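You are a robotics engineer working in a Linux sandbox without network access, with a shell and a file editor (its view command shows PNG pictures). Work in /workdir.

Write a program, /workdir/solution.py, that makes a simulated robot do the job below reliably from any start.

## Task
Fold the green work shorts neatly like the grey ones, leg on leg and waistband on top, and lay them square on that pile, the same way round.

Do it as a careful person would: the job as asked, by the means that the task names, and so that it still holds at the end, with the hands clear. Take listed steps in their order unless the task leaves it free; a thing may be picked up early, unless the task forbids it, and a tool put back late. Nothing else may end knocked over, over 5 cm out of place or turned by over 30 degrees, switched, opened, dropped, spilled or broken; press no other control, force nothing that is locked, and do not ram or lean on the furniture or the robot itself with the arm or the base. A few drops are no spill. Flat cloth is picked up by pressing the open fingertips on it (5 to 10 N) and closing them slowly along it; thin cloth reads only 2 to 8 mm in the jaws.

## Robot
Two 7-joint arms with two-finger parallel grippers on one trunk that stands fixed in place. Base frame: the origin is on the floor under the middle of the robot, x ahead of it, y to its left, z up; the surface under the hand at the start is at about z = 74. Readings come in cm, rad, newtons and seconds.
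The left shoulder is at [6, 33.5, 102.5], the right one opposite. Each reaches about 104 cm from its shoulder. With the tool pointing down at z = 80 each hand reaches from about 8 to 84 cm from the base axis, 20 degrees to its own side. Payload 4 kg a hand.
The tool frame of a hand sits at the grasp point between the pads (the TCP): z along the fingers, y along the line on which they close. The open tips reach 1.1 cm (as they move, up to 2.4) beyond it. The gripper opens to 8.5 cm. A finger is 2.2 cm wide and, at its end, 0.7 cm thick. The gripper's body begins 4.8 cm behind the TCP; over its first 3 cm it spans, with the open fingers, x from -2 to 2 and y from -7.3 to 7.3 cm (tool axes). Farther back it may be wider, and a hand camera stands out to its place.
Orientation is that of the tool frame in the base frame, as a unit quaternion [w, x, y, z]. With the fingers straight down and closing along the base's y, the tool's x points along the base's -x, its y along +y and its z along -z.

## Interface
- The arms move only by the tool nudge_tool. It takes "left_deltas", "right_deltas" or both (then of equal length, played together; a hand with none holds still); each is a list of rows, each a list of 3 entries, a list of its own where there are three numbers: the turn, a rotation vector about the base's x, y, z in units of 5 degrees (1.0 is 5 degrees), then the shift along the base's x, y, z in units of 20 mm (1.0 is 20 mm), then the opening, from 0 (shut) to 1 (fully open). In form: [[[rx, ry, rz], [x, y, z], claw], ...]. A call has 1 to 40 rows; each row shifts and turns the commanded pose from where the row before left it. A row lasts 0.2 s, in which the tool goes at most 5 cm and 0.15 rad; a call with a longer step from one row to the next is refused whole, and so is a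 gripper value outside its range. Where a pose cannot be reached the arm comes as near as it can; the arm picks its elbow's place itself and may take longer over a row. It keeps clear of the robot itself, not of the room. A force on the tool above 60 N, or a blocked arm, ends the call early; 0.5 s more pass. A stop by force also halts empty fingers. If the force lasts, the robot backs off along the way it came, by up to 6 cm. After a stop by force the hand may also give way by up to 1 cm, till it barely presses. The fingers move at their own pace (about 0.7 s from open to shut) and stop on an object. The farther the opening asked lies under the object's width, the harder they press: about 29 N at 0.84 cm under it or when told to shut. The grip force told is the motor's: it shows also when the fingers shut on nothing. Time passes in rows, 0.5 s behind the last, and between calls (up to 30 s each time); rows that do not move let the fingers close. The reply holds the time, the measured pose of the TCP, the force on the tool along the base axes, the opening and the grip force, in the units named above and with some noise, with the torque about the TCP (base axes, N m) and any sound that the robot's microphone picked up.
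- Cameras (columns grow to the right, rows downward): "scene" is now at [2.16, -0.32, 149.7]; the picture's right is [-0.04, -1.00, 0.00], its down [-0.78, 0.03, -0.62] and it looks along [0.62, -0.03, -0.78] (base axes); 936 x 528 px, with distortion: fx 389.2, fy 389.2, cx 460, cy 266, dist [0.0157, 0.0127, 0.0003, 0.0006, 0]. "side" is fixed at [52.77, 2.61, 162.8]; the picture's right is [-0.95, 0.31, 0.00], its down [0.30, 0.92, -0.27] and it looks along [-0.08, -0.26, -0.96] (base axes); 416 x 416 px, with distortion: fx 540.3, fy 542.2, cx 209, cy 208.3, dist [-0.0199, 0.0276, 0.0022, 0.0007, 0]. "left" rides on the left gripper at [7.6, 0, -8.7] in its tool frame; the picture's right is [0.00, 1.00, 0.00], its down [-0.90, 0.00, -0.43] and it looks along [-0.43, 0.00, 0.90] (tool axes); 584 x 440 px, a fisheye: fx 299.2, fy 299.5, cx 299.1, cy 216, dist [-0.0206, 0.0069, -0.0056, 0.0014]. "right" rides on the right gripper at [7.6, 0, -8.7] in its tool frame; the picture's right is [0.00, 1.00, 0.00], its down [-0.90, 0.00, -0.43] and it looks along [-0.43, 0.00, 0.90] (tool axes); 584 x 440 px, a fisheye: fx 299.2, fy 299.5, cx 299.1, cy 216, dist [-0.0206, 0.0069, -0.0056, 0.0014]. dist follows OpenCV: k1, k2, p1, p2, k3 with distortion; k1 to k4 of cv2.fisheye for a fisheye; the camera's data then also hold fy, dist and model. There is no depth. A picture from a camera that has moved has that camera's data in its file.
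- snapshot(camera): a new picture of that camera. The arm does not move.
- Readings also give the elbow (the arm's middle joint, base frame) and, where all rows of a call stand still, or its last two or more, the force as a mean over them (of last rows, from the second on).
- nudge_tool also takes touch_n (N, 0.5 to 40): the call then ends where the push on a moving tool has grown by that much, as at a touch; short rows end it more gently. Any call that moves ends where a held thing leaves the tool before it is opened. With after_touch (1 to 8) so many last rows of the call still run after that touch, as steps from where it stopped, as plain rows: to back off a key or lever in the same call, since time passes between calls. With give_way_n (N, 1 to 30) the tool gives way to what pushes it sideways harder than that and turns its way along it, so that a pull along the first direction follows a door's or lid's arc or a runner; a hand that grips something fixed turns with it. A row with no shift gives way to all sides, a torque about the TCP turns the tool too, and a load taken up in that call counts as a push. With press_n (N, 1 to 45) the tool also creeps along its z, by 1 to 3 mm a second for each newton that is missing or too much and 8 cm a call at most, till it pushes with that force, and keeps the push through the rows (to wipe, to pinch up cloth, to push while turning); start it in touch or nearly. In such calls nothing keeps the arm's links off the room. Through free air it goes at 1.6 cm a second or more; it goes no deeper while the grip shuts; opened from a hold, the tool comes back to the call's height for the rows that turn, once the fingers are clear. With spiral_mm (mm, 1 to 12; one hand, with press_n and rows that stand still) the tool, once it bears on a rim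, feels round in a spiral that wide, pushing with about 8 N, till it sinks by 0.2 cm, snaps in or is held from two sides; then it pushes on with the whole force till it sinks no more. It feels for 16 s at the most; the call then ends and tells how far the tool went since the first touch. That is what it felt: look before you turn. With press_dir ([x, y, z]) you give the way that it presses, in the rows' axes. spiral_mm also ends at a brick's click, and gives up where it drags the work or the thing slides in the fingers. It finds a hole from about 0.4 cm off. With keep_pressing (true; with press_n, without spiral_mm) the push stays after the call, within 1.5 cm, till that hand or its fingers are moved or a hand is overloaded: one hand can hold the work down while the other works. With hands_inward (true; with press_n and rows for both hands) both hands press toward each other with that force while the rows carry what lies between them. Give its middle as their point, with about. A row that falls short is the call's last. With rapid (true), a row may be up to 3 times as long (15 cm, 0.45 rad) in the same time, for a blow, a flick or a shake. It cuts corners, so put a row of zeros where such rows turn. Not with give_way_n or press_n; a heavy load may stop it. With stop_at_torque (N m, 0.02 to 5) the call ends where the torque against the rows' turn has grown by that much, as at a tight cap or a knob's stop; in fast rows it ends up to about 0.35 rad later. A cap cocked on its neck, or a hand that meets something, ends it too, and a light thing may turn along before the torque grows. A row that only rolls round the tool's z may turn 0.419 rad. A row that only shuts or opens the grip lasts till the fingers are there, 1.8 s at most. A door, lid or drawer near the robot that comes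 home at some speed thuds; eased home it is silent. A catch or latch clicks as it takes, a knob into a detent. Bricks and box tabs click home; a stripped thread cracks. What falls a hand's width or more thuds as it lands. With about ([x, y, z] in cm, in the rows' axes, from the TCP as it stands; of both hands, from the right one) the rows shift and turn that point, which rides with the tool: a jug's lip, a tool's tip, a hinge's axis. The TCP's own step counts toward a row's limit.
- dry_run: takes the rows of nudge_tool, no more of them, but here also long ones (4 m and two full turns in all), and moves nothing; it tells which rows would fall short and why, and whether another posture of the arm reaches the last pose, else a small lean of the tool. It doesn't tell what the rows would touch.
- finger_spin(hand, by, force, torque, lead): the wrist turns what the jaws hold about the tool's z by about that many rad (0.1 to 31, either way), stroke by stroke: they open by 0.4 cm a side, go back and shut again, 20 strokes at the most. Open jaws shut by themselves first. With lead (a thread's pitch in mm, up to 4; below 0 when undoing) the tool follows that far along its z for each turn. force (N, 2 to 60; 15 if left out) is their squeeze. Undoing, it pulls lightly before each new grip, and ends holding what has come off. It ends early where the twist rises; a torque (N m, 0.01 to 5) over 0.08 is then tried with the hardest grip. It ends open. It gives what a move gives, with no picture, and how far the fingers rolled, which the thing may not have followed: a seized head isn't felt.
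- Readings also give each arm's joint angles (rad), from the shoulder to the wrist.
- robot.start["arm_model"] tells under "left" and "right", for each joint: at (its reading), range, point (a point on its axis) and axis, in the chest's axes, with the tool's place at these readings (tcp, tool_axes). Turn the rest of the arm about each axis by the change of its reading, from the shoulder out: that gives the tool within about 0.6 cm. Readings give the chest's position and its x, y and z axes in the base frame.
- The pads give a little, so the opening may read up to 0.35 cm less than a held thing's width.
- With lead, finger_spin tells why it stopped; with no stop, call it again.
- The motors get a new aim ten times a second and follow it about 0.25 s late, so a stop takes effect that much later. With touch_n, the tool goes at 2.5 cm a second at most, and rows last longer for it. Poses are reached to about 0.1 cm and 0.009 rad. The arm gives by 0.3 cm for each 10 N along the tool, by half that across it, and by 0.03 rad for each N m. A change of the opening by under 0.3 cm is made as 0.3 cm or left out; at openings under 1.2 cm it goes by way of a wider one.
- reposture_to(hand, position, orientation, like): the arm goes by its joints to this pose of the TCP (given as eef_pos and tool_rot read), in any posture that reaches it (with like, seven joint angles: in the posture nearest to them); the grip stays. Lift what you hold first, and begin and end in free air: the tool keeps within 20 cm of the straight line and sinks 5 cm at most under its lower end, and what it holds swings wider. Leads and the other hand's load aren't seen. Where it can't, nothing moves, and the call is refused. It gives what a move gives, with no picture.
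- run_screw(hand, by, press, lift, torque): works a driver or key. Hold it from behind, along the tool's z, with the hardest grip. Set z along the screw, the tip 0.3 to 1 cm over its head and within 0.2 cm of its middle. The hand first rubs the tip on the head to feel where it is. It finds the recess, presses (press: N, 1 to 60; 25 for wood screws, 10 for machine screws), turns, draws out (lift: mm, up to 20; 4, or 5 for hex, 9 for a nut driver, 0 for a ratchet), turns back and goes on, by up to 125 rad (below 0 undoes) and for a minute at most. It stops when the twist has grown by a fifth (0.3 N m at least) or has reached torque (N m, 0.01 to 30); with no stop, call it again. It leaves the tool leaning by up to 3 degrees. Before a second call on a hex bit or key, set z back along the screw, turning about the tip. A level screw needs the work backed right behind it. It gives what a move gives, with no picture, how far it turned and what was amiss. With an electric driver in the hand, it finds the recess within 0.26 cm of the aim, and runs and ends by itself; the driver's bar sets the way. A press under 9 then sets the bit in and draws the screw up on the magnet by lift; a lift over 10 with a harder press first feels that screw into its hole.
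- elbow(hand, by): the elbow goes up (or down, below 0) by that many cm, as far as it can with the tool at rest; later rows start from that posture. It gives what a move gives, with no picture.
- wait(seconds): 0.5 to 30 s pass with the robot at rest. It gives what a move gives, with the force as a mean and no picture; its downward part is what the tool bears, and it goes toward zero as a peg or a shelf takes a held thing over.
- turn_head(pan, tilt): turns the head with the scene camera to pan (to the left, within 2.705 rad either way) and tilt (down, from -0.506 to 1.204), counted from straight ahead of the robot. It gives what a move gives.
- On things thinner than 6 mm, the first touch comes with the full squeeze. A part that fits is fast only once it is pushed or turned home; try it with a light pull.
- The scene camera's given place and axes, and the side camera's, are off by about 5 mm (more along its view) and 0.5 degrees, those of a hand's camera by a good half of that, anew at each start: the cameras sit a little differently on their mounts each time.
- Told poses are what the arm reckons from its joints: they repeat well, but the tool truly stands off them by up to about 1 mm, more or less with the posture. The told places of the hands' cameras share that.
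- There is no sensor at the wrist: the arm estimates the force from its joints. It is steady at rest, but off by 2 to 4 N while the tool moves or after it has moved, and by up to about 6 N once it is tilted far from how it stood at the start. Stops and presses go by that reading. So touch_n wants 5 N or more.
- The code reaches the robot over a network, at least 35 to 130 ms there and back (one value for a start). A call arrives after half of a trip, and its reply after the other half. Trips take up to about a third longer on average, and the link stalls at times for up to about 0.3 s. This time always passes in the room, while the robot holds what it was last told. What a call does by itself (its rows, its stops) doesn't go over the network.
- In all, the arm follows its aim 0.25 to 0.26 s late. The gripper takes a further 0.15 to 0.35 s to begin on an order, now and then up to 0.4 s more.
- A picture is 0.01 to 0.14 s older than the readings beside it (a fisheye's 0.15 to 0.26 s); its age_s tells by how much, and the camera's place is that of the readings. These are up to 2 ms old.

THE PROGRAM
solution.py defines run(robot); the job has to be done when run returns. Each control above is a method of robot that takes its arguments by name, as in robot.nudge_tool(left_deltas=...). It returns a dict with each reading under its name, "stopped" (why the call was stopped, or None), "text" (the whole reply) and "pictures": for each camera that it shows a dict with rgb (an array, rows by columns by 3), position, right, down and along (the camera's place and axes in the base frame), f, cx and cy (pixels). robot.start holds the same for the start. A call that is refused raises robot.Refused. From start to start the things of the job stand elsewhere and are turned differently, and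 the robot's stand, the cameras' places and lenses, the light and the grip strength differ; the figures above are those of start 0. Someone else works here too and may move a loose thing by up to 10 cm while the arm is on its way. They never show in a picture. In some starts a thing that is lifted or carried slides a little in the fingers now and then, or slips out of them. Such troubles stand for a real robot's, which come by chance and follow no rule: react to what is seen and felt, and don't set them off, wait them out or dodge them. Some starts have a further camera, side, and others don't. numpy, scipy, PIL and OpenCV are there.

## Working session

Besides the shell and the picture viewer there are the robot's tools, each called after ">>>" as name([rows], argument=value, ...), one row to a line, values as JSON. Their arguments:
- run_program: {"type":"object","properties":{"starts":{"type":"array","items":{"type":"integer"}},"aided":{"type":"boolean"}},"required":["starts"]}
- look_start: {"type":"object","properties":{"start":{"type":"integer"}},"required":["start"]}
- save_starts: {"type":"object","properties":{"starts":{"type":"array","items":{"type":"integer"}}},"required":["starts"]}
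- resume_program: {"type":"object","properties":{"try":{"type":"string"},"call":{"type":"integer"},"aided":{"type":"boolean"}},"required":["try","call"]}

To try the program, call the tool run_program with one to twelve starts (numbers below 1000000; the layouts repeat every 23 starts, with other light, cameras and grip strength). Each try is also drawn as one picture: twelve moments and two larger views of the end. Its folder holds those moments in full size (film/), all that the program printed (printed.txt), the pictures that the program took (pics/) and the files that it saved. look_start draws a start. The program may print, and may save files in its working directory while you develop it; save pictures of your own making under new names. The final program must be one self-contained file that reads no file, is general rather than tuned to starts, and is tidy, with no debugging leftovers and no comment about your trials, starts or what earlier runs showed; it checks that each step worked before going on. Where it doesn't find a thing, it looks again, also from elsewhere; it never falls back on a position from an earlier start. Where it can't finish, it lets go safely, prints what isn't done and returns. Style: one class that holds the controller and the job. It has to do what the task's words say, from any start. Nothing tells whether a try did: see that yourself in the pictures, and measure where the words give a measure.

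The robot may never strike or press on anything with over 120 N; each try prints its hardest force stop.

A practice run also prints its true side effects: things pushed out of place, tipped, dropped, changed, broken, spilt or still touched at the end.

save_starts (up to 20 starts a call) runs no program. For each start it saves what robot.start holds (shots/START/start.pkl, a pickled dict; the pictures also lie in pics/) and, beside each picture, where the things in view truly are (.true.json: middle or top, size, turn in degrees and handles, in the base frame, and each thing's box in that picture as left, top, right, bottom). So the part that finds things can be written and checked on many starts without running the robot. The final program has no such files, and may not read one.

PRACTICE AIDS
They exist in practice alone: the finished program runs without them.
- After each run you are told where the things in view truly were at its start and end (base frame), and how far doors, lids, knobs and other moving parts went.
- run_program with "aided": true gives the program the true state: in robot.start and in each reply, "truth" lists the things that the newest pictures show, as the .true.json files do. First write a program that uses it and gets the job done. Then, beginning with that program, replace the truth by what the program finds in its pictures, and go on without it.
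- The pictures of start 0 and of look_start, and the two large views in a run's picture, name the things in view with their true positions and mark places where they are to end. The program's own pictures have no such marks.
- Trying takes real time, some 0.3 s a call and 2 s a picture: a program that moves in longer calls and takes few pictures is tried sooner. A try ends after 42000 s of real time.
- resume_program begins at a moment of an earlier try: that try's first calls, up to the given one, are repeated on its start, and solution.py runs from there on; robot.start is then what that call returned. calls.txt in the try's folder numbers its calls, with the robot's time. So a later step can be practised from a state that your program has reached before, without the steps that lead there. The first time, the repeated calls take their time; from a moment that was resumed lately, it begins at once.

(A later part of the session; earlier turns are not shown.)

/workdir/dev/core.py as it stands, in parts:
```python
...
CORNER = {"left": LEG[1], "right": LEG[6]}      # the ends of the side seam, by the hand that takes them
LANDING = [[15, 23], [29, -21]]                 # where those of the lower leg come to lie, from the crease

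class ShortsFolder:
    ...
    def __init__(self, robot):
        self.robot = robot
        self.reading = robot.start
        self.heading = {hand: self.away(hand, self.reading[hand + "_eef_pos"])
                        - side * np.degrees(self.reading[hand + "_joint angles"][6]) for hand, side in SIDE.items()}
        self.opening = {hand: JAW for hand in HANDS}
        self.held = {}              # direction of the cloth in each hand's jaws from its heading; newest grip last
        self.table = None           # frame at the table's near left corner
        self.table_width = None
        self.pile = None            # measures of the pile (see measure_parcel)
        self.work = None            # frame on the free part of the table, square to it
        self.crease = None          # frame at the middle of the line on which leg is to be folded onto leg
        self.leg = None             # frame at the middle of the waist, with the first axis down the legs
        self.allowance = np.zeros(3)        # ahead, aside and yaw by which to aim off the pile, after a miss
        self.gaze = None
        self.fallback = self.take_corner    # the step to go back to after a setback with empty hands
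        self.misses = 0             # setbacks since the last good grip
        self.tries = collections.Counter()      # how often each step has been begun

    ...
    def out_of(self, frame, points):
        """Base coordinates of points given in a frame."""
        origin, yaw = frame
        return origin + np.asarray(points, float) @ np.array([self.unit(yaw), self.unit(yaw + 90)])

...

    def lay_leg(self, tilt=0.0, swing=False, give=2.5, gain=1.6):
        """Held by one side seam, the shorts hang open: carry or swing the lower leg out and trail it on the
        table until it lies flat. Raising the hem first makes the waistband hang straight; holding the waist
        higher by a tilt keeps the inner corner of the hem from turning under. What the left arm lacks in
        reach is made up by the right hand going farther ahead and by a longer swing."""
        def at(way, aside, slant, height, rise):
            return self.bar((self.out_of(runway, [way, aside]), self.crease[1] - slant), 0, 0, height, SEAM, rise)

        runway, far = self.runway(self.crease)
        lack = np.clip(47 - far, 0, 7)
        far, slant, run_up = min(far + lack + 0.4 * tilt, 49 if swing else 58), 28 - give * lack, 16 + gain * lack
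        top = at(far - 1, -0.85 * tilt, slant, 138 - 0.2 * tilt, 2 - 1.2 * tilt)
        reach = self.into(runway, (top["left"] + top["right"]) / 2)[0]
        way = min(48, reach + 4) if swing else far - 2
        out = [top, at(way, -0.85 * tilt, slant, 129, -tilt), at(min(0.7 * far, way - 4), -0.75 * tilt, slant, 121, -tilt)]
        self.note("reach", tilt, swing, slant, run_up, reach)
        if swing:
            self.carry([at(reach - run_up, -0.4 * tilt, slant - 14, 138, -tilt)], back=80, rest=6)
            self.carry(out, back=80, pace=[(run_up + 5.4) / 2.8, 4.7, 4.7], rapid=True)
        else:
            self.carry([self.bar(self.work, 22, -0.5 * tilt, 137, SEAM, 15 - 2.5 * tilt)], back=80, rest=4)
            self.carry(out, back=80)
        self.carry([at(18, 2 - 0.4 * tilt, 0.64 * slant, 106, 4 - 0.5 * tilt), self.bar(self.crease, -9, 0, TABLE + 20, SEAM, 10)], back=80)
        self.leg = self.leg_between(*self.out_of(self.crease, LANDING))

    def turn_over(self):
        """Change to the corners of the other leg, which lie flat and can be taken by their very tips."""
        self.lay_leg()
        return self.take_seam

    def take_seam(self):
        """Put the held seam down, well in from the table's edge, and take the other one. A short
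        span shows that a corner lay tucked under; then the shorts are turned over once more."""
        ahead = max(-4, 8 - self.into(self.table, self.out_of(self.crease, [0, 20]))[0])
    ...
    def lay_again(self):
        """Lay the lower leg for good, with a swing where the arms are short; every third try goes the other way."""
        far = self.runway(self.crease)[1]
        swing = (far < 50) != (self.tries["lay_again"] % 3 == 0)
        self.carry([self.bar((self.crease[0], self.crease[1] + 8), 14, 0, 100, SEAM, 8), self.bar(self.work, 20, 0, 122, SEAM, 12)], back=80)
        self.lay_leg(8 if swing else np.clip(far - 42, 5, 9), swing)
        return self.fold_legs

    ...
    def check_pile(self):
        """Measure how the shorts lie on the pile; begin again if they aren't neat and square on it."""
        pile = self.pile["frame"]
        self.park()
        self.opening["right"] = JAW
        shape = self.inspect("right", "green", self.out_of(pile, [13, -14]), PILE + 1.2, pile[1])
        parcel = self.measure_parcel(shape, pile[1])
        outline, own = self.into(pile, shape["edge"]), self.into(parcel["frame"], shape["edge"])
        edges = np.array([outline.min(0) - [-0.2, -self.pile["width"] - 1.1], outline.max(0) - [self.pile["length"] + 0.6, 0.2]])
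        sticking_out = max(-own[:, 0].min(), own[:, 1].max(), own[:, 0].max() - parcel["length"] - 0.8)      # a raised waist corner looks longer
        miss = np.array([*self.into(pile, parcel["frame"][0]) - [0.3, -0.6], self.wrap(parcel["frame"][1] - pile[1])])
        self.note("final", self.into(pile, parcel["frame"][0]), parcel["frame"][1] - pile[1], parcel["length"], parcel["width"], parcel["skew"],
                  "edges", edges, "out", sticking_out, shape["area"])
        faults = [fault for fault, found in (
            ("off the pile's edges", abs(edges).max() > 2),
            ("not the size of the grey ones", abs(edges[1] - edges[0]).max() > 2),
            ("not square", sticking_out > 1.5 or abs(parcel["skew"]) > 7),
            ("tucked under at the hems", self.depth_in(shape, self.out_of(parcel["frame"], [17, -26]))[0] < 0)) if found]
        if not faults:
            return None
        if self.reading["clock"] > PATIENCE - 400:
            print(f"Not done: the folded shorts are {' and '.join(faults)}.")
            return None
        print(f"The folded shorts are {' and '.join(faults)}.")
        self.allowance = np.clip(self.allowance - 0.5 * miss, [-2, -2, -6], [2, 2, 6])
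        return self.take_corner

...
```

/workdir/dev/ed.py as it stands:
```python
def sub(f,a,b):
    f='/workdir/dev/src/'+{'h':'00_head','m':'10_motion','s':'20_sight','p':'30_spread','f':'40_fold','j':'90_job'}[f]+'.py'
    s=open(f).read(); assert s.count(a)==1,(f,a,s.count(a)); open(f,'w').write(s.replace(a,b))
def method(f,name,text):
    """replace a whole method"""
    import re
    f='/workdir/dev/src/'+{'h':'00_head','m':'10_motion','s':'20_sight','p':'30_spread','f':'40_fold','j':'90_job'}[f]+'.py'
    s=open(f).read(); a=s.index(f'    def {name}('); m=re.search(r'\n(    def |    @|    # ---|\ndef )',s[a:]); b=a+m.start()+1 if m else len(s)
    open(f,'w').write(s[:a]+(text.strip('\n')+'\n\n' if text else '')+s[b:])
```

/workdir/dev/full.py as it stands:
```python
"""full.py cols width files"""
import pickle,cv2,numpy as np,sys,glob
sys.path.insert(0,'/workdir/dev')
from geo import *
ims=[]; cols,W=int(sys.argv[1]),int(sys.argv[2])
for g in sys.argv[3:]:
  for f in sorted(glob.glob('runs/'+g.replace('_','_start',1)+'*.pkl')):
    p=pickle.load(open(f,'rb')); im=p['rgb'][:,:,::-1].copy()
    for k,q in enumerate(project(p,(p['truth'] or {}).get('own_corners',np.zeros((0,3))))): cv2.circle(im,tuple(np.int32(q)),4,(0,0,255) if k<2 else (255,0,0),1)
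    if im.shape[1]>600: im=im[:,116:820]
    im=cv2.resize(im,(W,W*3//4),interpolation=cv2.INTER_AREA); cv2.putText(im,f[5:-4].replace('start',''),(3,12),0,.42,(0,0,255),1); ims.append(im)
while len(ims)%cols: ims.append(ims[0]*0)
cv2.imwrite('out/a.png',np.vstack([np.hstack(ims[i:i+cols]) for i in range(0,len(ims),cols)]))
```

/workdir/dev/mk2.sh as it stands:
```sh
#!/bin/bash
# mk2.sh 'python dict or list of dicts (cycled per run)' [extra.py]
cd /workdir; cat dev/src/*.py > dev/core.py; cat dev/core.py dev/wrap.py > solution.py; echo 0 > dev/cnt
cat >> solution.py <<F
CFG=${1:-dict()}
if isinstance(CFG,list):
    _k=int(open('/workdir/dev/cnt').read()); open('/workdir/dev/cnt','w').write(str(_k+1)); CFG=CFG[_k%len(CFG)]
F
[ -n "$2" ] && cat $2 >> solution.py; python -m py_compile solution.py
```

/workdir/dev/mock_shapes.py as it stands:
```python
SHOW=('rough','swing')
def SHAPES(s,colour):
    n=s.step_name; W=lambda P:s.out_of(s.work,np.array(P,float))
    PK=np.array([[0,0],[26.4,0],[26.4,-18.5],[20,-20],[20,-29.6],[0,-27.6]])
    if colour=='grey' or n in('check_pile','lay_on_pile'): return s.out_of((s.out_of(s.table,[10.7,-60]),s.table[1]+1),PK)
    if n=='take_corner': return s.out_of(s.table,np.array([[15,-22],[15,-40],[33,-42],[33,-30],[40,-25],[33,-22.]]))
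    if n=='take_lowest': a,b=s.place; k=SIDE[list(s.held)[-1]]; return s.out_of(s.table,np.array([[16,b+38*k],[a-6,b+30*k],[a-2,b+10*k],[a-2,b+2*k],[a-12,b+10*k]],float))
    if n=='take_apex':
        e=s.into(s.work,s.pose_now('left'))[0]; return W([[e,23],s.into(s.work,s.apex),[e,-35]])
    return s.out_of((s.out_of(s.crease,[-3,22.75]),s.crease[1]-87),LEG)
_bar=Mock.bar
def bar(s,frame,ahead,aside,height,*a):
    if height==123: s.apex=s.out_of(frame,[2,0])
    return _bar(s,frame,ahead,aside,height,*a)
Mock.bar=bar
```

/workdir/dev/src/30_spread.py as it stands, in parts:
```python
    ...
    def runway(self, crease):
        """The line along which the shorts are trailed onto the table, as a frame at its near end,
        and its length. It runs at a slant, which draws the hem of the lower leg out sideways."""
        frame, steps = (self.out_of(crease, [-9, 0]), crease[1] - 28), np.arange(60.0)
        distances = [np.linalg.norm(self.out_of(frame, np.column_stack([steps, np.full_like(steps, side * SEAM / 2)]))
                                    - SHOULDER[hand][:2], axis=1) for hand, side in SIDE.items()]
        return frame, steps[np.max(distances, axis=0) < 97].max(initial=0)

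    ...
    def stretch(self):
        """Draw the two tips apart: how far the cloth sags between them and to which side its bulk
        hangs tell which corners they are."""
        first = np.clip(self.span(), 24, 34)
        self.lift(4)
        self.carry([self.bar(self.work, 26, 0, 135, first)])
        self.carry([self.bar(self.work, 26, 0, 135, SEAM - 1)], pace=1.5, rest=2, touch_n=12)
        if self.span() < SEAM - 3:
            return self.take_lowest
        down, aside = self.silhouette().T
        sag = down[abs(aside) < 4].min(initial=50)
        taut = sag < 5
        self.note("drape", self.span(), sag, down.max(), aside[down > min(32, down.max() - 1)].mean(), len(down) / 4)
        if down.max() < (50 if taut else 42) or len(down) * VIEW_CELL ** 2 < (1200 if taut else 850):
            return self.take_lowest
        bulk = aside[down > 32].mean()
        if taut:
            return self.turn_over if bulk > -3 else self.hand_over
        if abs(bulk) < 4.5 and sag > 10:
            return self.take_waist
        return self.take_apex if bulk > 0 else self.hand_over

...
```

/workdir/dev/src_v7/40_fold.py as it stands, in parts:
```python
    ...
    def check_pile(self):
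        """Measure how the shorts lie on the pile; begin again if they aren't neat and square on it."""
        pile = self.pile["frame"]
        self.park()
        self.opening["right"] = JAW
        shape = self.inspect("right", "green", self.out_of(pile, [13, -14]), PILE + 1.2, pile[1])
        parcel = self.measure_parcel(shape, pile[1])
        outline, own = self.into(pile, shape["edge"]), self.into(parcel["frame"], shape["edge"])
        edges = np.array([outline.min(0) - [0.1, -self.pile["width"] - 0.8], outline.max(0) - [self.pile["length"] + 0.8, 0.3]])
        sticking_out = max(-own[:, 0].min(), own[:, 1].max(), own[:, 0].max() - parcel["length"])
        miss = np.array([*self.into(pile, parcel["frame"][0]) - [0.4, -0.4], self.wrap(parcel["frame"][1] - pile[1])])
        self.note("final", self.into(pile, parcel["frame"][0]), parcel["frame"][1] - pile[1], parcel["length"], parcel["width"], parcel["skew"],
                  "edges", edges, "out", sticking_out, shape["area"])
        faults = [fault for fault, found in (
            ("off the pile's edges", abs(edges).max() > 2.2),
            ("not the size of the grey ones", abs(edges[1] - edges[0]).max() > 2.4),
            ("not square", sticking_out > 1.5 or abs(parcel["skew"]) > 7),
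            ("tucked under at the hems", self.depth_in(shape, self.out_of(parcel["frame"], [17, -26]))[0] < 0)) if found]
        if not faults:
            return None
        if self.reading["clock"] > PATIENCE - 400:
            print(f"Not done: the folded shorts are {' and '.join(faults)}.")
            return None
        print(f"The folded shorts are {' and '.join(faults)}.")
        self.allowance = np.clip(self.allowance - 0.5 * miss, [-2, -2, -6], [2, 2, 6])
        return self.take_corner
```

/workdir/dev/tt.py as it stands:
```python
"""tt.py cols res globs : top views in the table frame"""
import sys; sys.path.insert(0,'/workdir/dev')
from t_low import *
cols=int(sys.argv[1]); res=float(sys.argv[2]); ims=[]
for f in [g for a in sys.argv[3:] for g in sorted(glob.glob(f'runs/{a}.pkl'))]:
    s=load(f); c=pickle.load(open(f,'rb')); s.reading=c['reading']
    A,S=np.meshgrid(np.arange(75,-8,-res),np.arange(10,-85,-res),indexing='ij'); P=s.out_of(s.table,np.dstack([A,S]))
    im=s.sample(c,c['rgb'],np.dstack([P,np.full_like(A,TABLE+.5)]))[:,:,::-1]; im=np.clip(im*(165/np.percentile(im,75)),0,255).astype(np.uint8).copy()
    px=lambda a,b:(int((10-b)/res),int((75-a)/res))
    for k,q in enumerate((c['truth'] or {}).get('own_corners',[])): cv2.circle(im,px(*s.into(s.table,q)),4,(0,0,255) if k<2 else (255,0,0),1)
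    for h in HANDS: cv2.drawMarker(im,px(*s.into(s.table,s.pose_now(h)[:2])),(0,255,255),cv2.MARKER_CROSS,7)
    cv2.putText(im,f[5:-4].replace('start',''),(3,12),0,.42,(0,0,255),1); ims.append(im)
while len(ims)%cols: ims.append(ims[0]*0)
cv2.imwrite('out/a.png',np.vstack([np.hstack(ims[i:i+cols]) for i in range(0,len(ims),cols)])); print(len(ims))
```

View /workdir/out/a.png

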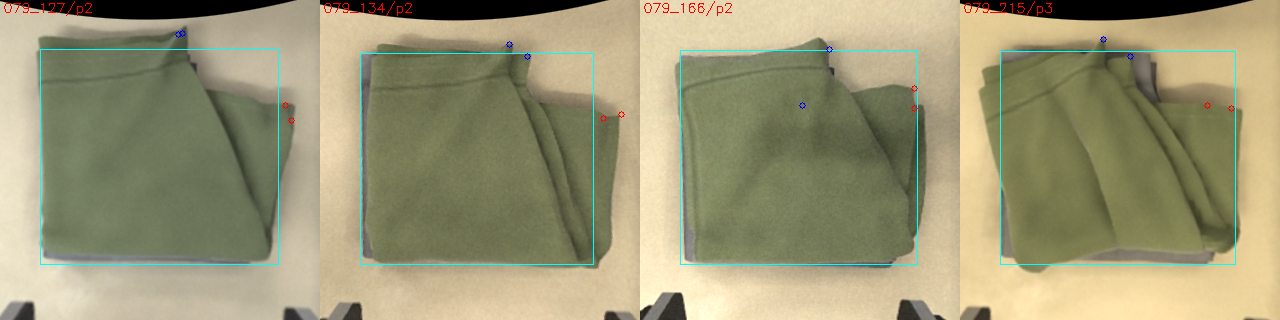

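```bash
cd /workdir; sed -n '/== take_seam at call 70/,$p' runs/079_start166/log.txt | cut -c1-200; python dev/tt.py 4 0.25 '079_start166/p2[0-9]*'; ls runs/079_start166/*.pkl | grep '/p' | tail -14
```

```text
== take_seam at call 70 t=136
  71 t=138/1964  l [41.0, 41.5, 80.3] F[-1, -1, 0] g0.4 r [70.1, 12.5, 80.3] F[-2, -1, 2] g0.91  
  72 t=140/1985  l [41.0, 41.5, 80.3] F[1, 0, 0] g5.04 r [70.1, 12.5, 80.3] F[-2, -2, 2] g5.04  
  73 t=143/1990  l [50.7, 50.8, 91.0] F[1, 0, -1] g4.64 r [76.6, 18.3, 86.4] F[-2, -2, 0] g4.64  
  74 snap p17 left [[85.4, 17.9, 75.6], [71.3, 12.2, 74.1], [40.5, 44.9, 75.9], [53.7, 51.3, 75.0]] 77.4
  75 snap p18 right [[85.4, 17.9, 75.6], [71.3, 12.2, 74.1], [40.5, 44.9, 75.9], [53.7, 51.3, 75.0]] 77.4
   # tip [50.9, 51.9] [53.7, 51.5] -120.8 [87.2, 22.2] [84.6, 20.6] -159.0
  76 t=144/1994  l [53.1, 50.4, 81.8] F[-1, -1, 0] g4.64 r [81.8, 19.6, 81.9] F[-2, -2, 0] g4.64  
  77 t=145/2005  l [53.0, 50.5, 76.9] F[1, -1, 0] g4.64 r [81.7, 19.5, 77.0] F[-2, -2, 1] g4.64  
  78 t=146/2024 P l [53.1, 50.5, 76.3] F[1, 0, 4] g4.64 r [81.8, 19.6, 76.5] F[-4, -3, 4] g4.64  
  79 t=152/2126 P l [53.3, 50.4, 76.6] F[4, -1, 7] g0.32 r [81.7, 19.9, 76.6] F[-4, 0, 8] g0.4  
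  80 t=153/2146  l [53.1, 50.4, 80.2] F[1, -2, -1] g0.32 r [81.7, 19.5, 79.6] F[-5, -1, 0] g0.36  
   # span 42.8
== lay_again at call 80 t=153
  81 t=156/2205  l [55.7, 52.6, 118.3] F[2, -4, -2] g0.32 r [77.6, 16.3, 128.6] F[-3, 2, -4] g0.36  
   # reach 9.0 False 28.0 16.0 52.6
  82 t=158/2265  l [58.8, 49.9, 142.2] F[0, -4, -5] g0.32 r [81.8, 13.0, 134.4] F[-5, 2, 2] g0.4  
  83 t=162/2361  l [78.6, 37.2, 127.2] F[-2, -6, -4] g0.32 r [82.7, -6.0, 118.2] F[0, 4, 1] g0.4  
  84 t=166/2430  l [32.4, 37.7, 91.7] F[6, -5, 1] g0.29 r [55.1, 1.1, 101.1] F[-4, 5, -1] g0.44  
== fold_legs at call 84 t=166
  85 t=169/2495  l [44.0, 45.6, 88.4] F[1, -4, -2] g0.29 r [75.1, 15.0, 94.1] F[-4, 2, -2] g0.36  
  86 snap p19 left [[76.8, 14.0, 90.7], [87.5, 21.9, 75.0], [52.2, 52.8, 75.3], [44.2, 47.0, 87.3]] 92.6
  87 snap p20 right [[76.8, 14.0, 90.7], [87.5, 21.9, 75.0], [52.2, 52.8, 75.3], [44.2, 47.0, 87.3]] 92.6
   # close [16.5, 23.2] [30.0, -21.0] 46.3 0.3
  88 t=171/2580  l [51.5, 51.2, 78.0] F[2, -1, 0] g0.29 r [84.1, 22.2, 77.2] F[-3, 2, 1] g0.36  
  89 t=174/2653  l [51.4, 51.2, 77.9] F[1, 0, -1] g5.0 r [84.2, 22.2, 77.5] F[0, -1, 2] g5.17  
== check_legs at call 89 t=174
  90 t=177/2693  l [29.5, 61.5, 102.4] F[1, -1, -1] g5.0 r [75.7, -11.3, 101.8] F[-2, -2, 0] g5.07  
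  91 t=179/2696  r [76.2, -5.1, 103.1] F[-1, -1, 3] g8.51  
  92 snap p21 right [[87.2, 21.9, 76.0], [88.3, 21.2, 74.2], [52.6, 52.9, 74.9], [51.4, 53.1, 76.1]] 78.5
  93 t=181/2701  r [55.1, 22.6, 100.7] F[-1, -1, 1] g8.51  
  94 snap p22 right [[87.2, 21.9, 76.0], [88.3, 21.2, 74.2], [52.6, 52.9, 74.9], [51.4, 53.1, 76.1]] 78.5
   # half 1175.1 [0.4, 2.0] [-0.5, 0.1] [0.5, 0.7] [-0.6, 0.4] [-0.9, 0.2] [0.1, 0.7] [0.4, 1.5] [-0.5, 0.3] [-0.1, 0.5]
== take_middle at call 94 t=181
   # middle [0.0, 31.0, 30.9] [10.0, 52.0, 18.5]
  95 t=184/2707  r [71.7, 35.0, 81.4] F[-1, -3, -1] g8.04  
  96 t=185/2708   
  97 t=186/2720  r [71.8, 35.2, 76.6] F[-1, -2, 0] g8.04  
  98 t=187/2751 P r [71.8, 35.2, 76.0] F[-1, 0, 3] g8.07  
  99 t=190/2858 P r [71.9, 35.4, 76.6] F[-1, -3, 8] g0.65  
  100 t=192/2902  r [72.4, 34.5, 78.6] F[-2, -2, 1] g0.61  
  101 t=196/2974  l [53.0, 22.7, 81.7] F[-4, 0, 0] g8.0  
  102 t=197/2992  l [53.0, 22.9, 76.7] F[-3, 0, 1] g8.04  
  103 t=198/3015 P l [53.0, 22.9, 76.0] F[-2, 0, 2] g8.04  
  104 t=201/3118 P l [53.1, 22.8, 76.8] F[-2, 0, 8] g1.01  
== lay_on_pile at call 104 t=201
   # swing 0 -4 0 [3.8, -3.2] [4.4, -26.0]
  105 t=202/3157  l [53.0, 22.9, 81.3] F[-1, 0, -2] g0.91 r [72.4, 34.4, 83.4] F[-2, -1, 0] g0.61  
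  106 t=209/3396  l [90.3, 14.8, 106.8] F[-2, -1, -3] g0.8 r [102.1, -4.3, 105.7] F[-1, -1, -4] g0.61  
  107 t=210/3448   
  108 snap p23 scene [[107.5, -6.1, 88.2], [109.6, -1.7, 86.2], [100.2, 4.9, 80.2], [105.5, 4.4, 83.1]] 107.9
   # parcel 23.0 540.0
  109 t=214/3600  l [74.1, 3.5, 81.9] F[1, 0, 1] g0.8 r [86.3, -15.8, 81.8] F[-3, -1, 0] g0.61  
  110 t=215/3644  l [74.1, 3.5, 82.0] F[0, 1, 0] g3.48 r [86.3, -15.8, 81.7] F[-3, -3, 1] g3.51  
  111 t=217/3684  l [72.6, 4.2, 95.8] F[0, 0, -1] g3.48 r [82.5, -16.6, 95.0] F[-3, 1, -1] g3.51  
== check_pile at call 111 t=217
  112 t=221/3692  l [29.6, 61.5, 102.4] F[0, -2, -1] g3.48 r [75.6, -11.0, 102.2] F[-2, 0, 1] g3.51  
  113 t=223/3696  r [76.4, -5.7, 103.8] F[-2, 0, 0] g8.51  
  114 snap p24 right [[101.7, -10.2, 77.3], [103.8, -8.8, 78.1], [94.4, 1.8, 77.9], [102.2, 2.8, 78.1]] 81.4
   # final [-0.2, -1.3] 2.6 25.2 29.7 -4.9 edges [[0.4, 0.3], [0.7, 0.2]] out 1.4 700.4
  115 t=225/3699  l [29.6, 61.5, 102.4] F[0, -1, -1] g5.0 r [76.3, -5.6, 103.8] F[-2, -1, 0] g5.04  
  116 t=226/3702  r [75.6, -11.0, 102.3] F[-2, -2, 0] g5.04  
END
8
runs/079_start166/p11_right_take_apex.pkl
runs/079_start166/p12_scene_stretch.pkl
runs/079_start166/p13_left_take_seam.pkl
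runs/079_start166/p14_right_take_seam.pkl
runs/079_start166/p15_left_take_seam.pkl
runs/079_start166/p16_scene_stretch.pkl
runs/079_start166/p17_left_take_seam.pkl
runs/079_start166/p18_right_take_seam.pkl
runs/079_start166/p19_left_fold_legs.pkl
runs/079_start166/p20_right_fold_legs.pkl
runs/079_start166/p21_right_check_legs.pkl
runs/079_start166/p22_right_check_legs.pkl
runs/079_start166/p23_scene_lay_on_pile.pkl
runs/079_start166/p24_right_check_pile.pkl
```

View /workdir/out/a.png

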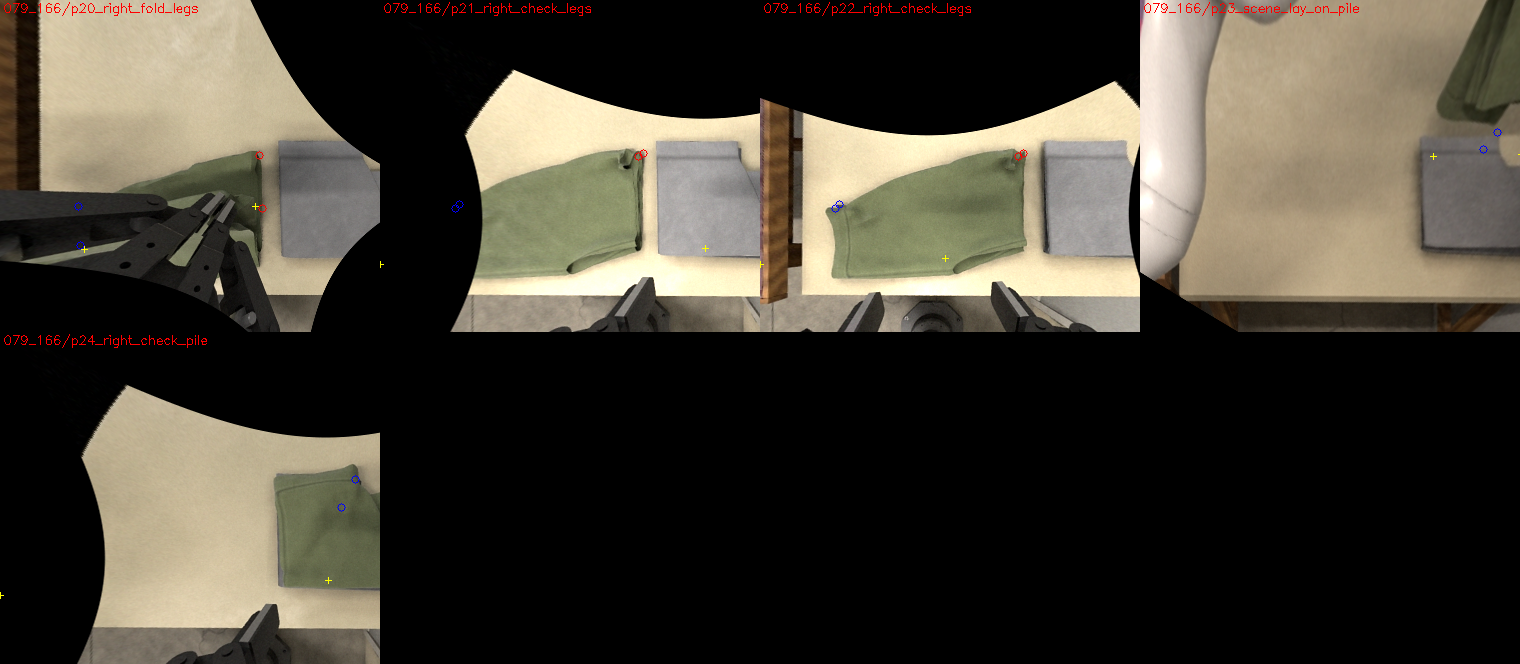

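```bash
cd /workdir; for s in 123 238 192; do grep -B12 "FAIL the cloth is not" runs/079_start$s/log.txt | grep -E "snap|tip" | cut -c1-200; done; ls runs/079_start123/p*take_seam* runs/079_start238/p*take_seam* runs/079_start192/p*take_seam* runs/079_start169/p*take_seam*
```

```text
  151 snap p34 scene [[62.3, -53.4, 81.3], [62.9, -64.8, 134.1], [67.3, -20.1, 135.6], [66.9, -20.6, 106.4]] 137.1
  158 snap p35 left [[56.5, -65.1, 75.0], [53.5, -58.4, 74.6], [37.2, -17.7, 74.9], [38.4, -25.4, 74.1]] 78.3
  119 snap p27 left [[49.5, -57.5, 74.1], [55.7, -41.8, 74.2], [39.9, -14.8, 74.1], [42.3, -24.8, 76.0]] 81.5
  120 snap p28 right [[49.5, -57.5, 74.1], [55.7, -41.8, 74.2], [39.9, -14.8, 74.1], [42.3, -24.8, 76.0]] 81.5
  156 snap p37 left [[54.7, -56.3, 74.1], [60.1, -47.9, 74.2], [39.8, -18.8, 74.1], [34.8, -23.4, 75.3]] 79.6
  157 snap p38 right [[54.7, -56.3, 74.1], [60.1, -47.9, 74.2], [39.8, -18.8, 74.1], [34.8, -23.4, 75.3]] 79.6
runs/079_start123/p35_left_take_seam.pkl
runs/079_start169/p13_left_take_seam.pkl
runs/079_start169/p14_right_take_seam.pkl
runs/079_start169/p15_left_take_seam.pkl
runs/079_start169/p16_right_take_seam.pkl
runs/079_start169/p18_left_take_seam.pkl
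runs/079_start169/p19_right_take_seam.pkl
runs/079_start169/p20_left_take_seam.pkl
runs/079_start169/p21_right_take_seam.pkl
runs/079_start169/p24_left_take_seam.pkl
runs/079_start169/p25_right_take_seam.pkl
runs/079_start169/p27_left_take_seam.pkl
runs/079_start169/p28_right_take_seam.pkl
runs/079_start169/p29_left_take_seam.pkl
runs/079_start169/p30_right_take_seam.pkl
runs/079_start169/p32_left_take_seam.pkl
runs/079_start169/p33_right_take_seam.pkl
runs/079_start169/p34_right_take_seam.pkl
runs/079_start169/p36_left_take_seam.pkl
runs/079_start169/p37_right_take_seam.pkl
runs/079_start169/p38_left_take_seam.pkl
runs/079_start169/p39_right_take_seam.pkl
runs/079_start192/p18_left_take_seam.pkl
runs/079_start192/p19_right_take_seam.pkl
runs/079_start192/p20_left_take_seam.pkl
runs/079_start192/p22_left_take_seam.pkl
runs/079_start192/p23_right_take_seam.pkl
runs/079_start192/p24_left_take_seam.pkl
runs/079_start192/p25_right_take_seam.pkl
runs/079_start192/p27_left_take_seam.pkl
runs/079_start192/p28_right_take_seam.pkl
runs/079_start192/p29_left_take_seam.pkl
runs/079_start192/p30_right_take_seam.pkl
runs/079_start192/p32_left_take_seam.pkl
runs/079_start192/p33_right_take_seam.pkl
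runs/079_start192/p34_left_take_seam.pkl
runs/079_start192/p35_right_take_seam.pkl
runs/079_start192/p37_left_take_seam.pkl
runs/079_start192/p38_right_take_seam.pkl
runs/079_start238/p27_left_take_seam.pkl
runs/079_start238/p28_right_take_seam.pkl
```

```bash
cd /workdir; python dev/tt.py 5 0.3 '079_start123/p*right_take_seam*' '079_start238/p*right_take_seam*' '079_start192/p*right_take_seam*' '079_start169/p*right_take_seam*'
```

```text
20
```

View /workdir/out/a.png

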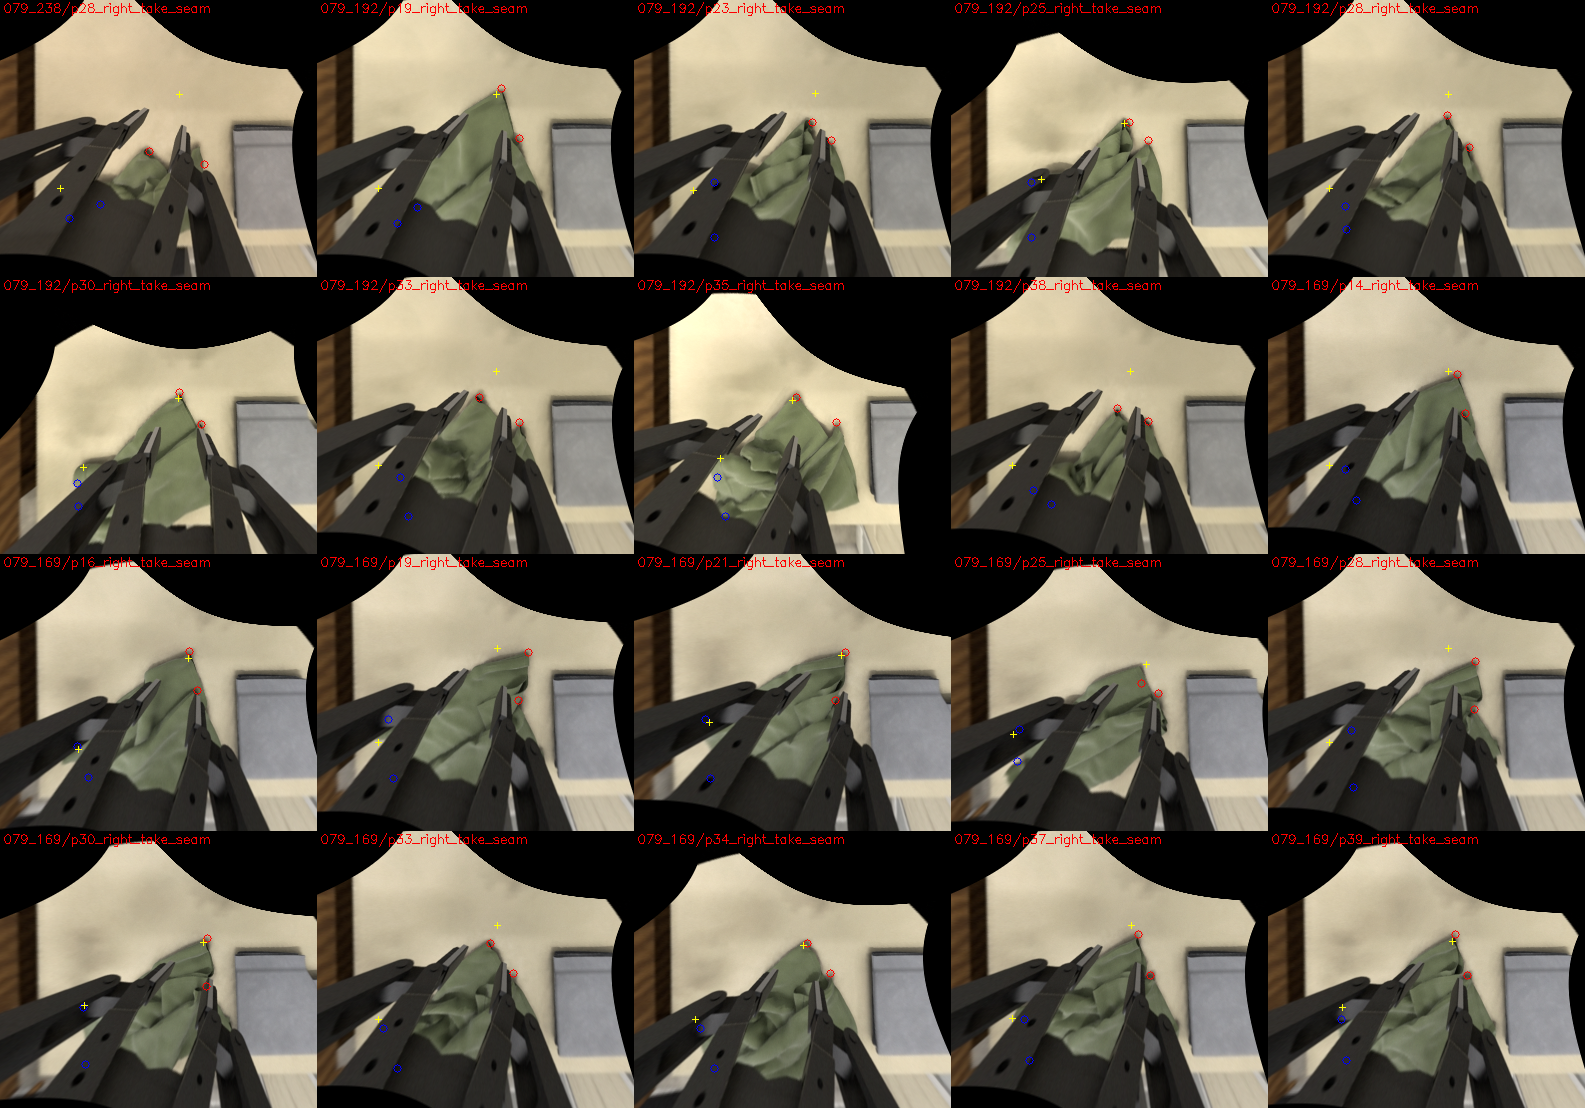

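```bash
cd /workdir; ls runs/079_start261 | grep -v -E "^ck|^p[0-9]"; ls runs/079_start261/film; tail -22 runs/079_start261/log.txt | cut -c1-200; sed -n '/== take_middle/,/== take_corner/p' runs/079_start215/log.txt | cut -c1-200
```

```text
calls.txt
film
film.png
log.txt
pics
printed.txt
solution.py
00_0s.png
01_16s.png
02_35s.png
03_46s.png
04_68s.png
05_90s.png
06_119s.png
07_155s.png
08_196s.png
09_232s.png
10_272s.png
11_328s.png
== take_middle at call 151 t=293
   # middle [-60.0, 32.0, 31.0] [0.0, 8.0, 37.3]
  152 t=296/5079  r [59.7, -38.5, 81.4] F[-2, 1, 1] g8.03  
  153 t=298/5084   
  154 t=302/5090  l [36.1, -39.7, 81.8] F[0, -1, 1] g7.99  
  155 t=304/5121  l [36.0, -39.7, 76.5] F[-1, 0, 1] g7.99 r [59.6, -38.4, 76.5] F[-1, -1, 2] g8.03  
  156 t=305/5154 P l [36.0, -39.7, 76.0] F[-2, 2, 5] g8.03 r [59.6, -38.4, 75.9] F[-1, 1, 2] g8.03  
  157 t=308/5243 P l [36.1, -39.8, 77.0] F[-2, 0, 8] g0.48 r [59.7, -38.5, 77.0] F[-3, 0, 10] g0.67  
== lay_on_pile at call 157 t=308
   # swing 6 5 36 [5.1, -5.3] [3.5, -28.3]
  158 t=310/5282  l [36.0, -39.7, 81.3] F[-1, 2, 0] g0.44 r [59.6, -38.4, 81.5] F[-1, 0, 0] g0.63  
  159 t=315/5447  l [63.5, -48.1, 105.8] F[-1, 1, 1] g0.41 r [72.9, -69.9, 107.2] F[-1, 1, 0] g0.63  
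  160 t=316/5479   
  161 snap p38 scene [[78.0, -75.4, 88.4], [80.7, -73.2, 88.1], [70.6, -60.2, 80.9], [73.3, -58.9, 82.4]] 107.4
   # parcel 27.0 660.0
  162 t=322/5697  l [37.5, -62.0, 81.2] F[-1, 0, 2] g0.41 r [33.4, -86.4, 82.7] F[1, 2, 1] g0.63  
  163 t=323/5750  l [37.5, -61.9, 81.2] F[-1, 1, 2] g2.18  
  164 t=325/5828  r [32.4, -92.3, 82.6] F[1, 2, 0] g0.63  
  165 t=326/5874  l [37.5, -61.9, 81.3] F[-1, 1, 2] g3.48 r [32.5, -92.3, 82.6] F[-1, 0, 0] g3.51  
  166 t=328/5912  l [34.8, -53.7, 90.2] F[-2, 0, 1] g3.48 r [32.4, -92.2, 96.6] F[-1, -1, 2] g3.51  
== check_pile at call 166 t=328
END
== take_middle at call 112 t=220
   # middle [-60.0, 40.0, 21.0] [0.0, 8.0, 34.5]
  113 t=224/3399  r [57.2, -37.7, 81.6] F[-2, -3, 0] g8.05  
  114 t=224/3401   
  115 t=228/3407  l [33.6, -39.6, 81.7] F[0, -1, 0] g7.99   NECKl[8.0, -3.0, 125.0]
  116 t=229/3418  l [33.5, -39.6, 76.7] F[0, -1, -1] g7.99 r [57.2, -37.7, 76.5] F[1, 1, 1] g8.05   NECKl[8.0, -4.0, 121.0]
  117 t=230/3446 P l [33.6, -39.6, 75.9] F[-2, 0, 5] g8.08 r [57.2, -37.8, 75.9] F[1, 1, 2] g8.05   NECKl[8.0, -5.0, 121.0]
  118 t=236/3640 P l [33.7, -39.8, 76.7] F[2, -1, 8] g0.43 r [57.4, -37.9, 76.9] F[-2, 0, 10] g0.59   NECKl[8.0, -5.0, 121.0]
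== lay_on_pile at call 118 t=236
   # swing 6 5 34 [5.1, -5.3] [3.5, -28.3]
  119 t=238/3703  l [33.5, -39.6, 80.8] F[0, -1, -2] g0.43 r [57.2, -37.7, 81.3] F[1, -1, -2] g0.52   NECKl[8.0, -3.0, 124.0]
  120 t=241/3790  l [39.6, -41.6, 103.4] F[1, -1, -1] g0.43 r [62.3, -45.7, 104.3] F[-2, -1, -3] g0.49  left hand out of reach, approached as far as the arm can: row 9 (row 9: the arm would meet the o
  121 t=247/3982  l [63.1, -49.1, 105.7] F[1, -1, -2] g0.43 r [72.0, -70.9, 107.2] F[2, -2, -1] g0.49  
  122 t=248/4017   
  123 snap p29 scene [[74.5, -77.1, 88.6], [72.6, -75.3, 87.5], [74.3, -57.4, 80.0], [69.4, -63.8, 81.3]] 106.4
   # parcel 28.0 719.2
  124 t=254/4196  l [37.1, -61.9, 81.2] F[0, 1, 0] g0.4 r [33.1, -86.5, 82.6] F[1, 2, -1] g0.49  
  125 t=255/4229  l [37.1, -61.9, 81.2] F[0, 1, 0] g2.2  
  126 t=257/4283  r [32.3, -92.4, 82.5] F[1, 1, -2] g0.49  
  127 t=258/4319  l [37.1, -61.9, 81.2] F[0, 1, 0] g3.53 r [32.3, -92.4, 82.6] F[1, 1, -1] g3.47  
  128 t=260/4328  l [34.4, -53.7, 89.9] F[-1, 0, 0] g3.53 r [32.3, -92.4, 96.5] F[0, -1, 1] g3.47  
== check_pile at call 128 t=260
  129 t=265/4337  l [47.2, 5.0, 102.4] F[0, -2, -1] g3.53 r [34.6, -80.2, 102.4] F[2, -1, -1] g3.47  
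  130 t=268/4343  r [39.9, -77.0, 106.5] F[1, 0, -2] g8.51  
  131 snap p30 right [[47.4, -95.2, 78.4], [48.2, -92.2, 78.2], [58.1, -80.5, 78.1], [55.6, -83.5, 78.0]] 82.0
   # final [-0.5, -1.7] 8.8 25.6 30.6 -8.3 edges [[-0.5, 0.5], [0.4, 2.1]] out 1.7 666.6
== take_corner at call 131 t=268
```

```bash
cd /workdir; python -c "
import cv2
im=cv2.imread('runs/079_start261/film.png'); print(im.shape); h=im.shape[0]; cv2.imwrite('out/a.png',im[int(h*0.5):])"; python dev/full.py 1 900 079_261/p38 ; cp out/a.png out/b.png; python -c "
import cv2
im=cv2.imread('runs/079_start261/film.png'); print(im.shape); h=im.shape[0]; cv2.imwrite('out/a.png',im[int(h*0.5):])"; cat runs/079_start261/calls.txt | head -20 | cut -c1-250
```

```text
(1000, 1280, 3)
(1000, 1280, 3)
1 5.8 s nudge_tool
2 7.2 s turn_head
3 7.3 s snapshot
4 10.5 s nudge_tool
5 10.6 s snapshot
6 14.2 s nudge_tool
7 15.5 s turn_head
8 15.6 s snapshot
9 18.1 s nudge_tool
10 18.1 s snapshot
11 21.8 s nudge_tool
12 21.9 s snapshot
13 22.9 s nudge_tool
14 23.9 s nudge_tool
15 25.1 s nudge_tool
16 27.8 s nudge_tool
17 33.8 s nudge_tool
18 35.1 s turn_head
19 35.2 s snapshot
20 39.0 s nudge_tool
```

View /workdir/out/a.png

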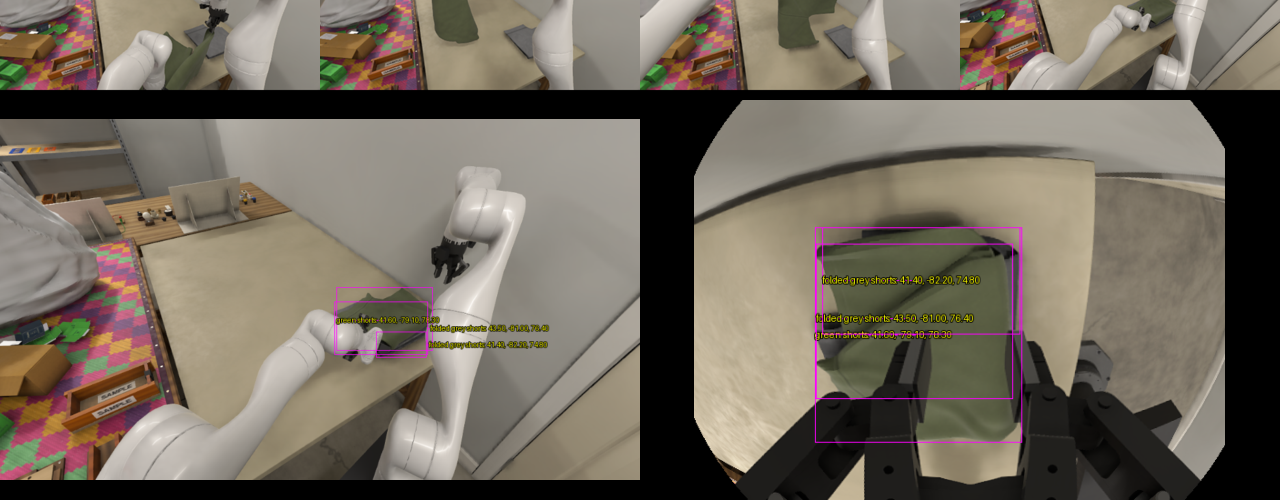

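```bash
cd /workdir/dev; rm -rf src_v8; cp -r src src_v8; cat > z.py <<'E'
from ed import *
sub('f','def lay_leg(self, tilt=0.0, swing=False, give=2.5, gain=1.6):','def lay_leg(self, tilt, swing):')
sub('f','28 - give * lack, 16 + gain * lack','28 - 2.7 * lack, 16 + 1.6 * lack')
sub('f','self.out_of(self.crease, LANDING))','self.out_of(self.crease, LANDING - lack * np.array([[0.4, 0.4], [1.4, 0.4]])))')
sub('h','LANDING = [[15, 23], [29, -21]]                 #','LANDING = np.array([[15, 23], [29, -21]])       #')
method('f','turn_over','''
    def turn_over(self):
        """Change to the corners of the other leg, which lie flat and can be taken by their very tips.
        Shorts that hang down to the table need a swing where the runway is short."""
        swing = self.runway(self.crease)[1] < 46 and self.drop > 58 or self.tries["turn_over"] % 4 == 0
        self.lay_leg(8 if swing else 0, swing)
        return self.take_seam
''')
sub('f','''"""Lay the lower leg for good, with a swing where the arms are short; every third try goes the other way."""''',
'''"""Lay the lower leg for good, with a swing where the runway is short. Where both ways
        can work, every third try goes the other way."""''')
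sub('f','swing = (far < 50) != (self.tries["lay_again"] % 3 == 0)','swing = far < 46 or (far < 50) != (self.tries["lay_again"] % 3 == 0)')
sub('p','''        sag = down[abs(aside) < 4].min(initial=50)
''','''        sag, self.drop = down[abs(aside) < 4].min(initial=50), down.max()
''')
sub('p','if down.max() < (50 if taut else 42)','if self.drop < (50 if taut else 42)')
sub('h','''        self.gaze = None
''','''        self.drop = 0.0             # how far the shorts last hung down between the hands
        self.gaze = None
''')
sub('f','-self.pile["width"] - 1.1], outline.max(0) - [self.pile["length"] + 0.6, 0.2]','-self.pile["width"] - 1.3], outline.max(0) - [self.pile["length"] + 0.9, 0.2]')
sub('f','abs(edges).max() > 2)','abs(edges).max() > 2.2)')
sub('f','abs(edges[1] - edges[0]).max() > 2)','abs(edges[1] - edges[0]).max() > 2.2)')
E
python z.py; cd ..; bash dev/mk2.sh "dict(fails=4,until=380)"; python dev/mock.py 0 8 2>&1 | tail -5; python - <<'E'
import glob
used={int(d.split('start')[1]) for d in glob.glob('/workdir/runs/*_start*')}
for l in range(23): print(l,[s for s in range(l,300,23) if s not in used][:4],sum(1 for s in used if s%23==l))
E
```

```text
0 t=140 check_pile [4, 25, 40] [0, 5, 0]
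8 t=146 check_pile [4, 25, 40] [6, 5, 34] take_middle.gap=15 lay_on_pile.gap=15 lay_on_pile.l.bend=7
0 [46, 69, 92, 115] 2
1 [47, 70, 93, 116] 2
2 [25, 48, 71, 94] 4
3 [49, 72, 95, 141] 3
4 [27, 50, 73, 96] 1
5 [212, 235, 258, 281] 9
6 [52, 75, 98, 144] 3
7 [53, 76, 99, 122] 2
8 [] 13
9 [78, 101, 124, 147] 3
10 [79, 102, 148, 171] 4
11 [149, 172, 195, 218] 6
12 [35, 58, 81, 104] 2
13 [59, 82, 105, 128] 2
14 [60, 83, 106, 129] 2
15 [38, 61, 84, 107] 1
16 [39, 62, 85, 108] 1
17 [63, 86, 132, 155] 3
18 [64, 87, 133, 156] 3
19 [88, 157, 180, 203] 5
20 [43, 66, 89, 135] 2
21 [136, 159, 182, 205] 5
22 [137, 160, 183, 206] 5
```

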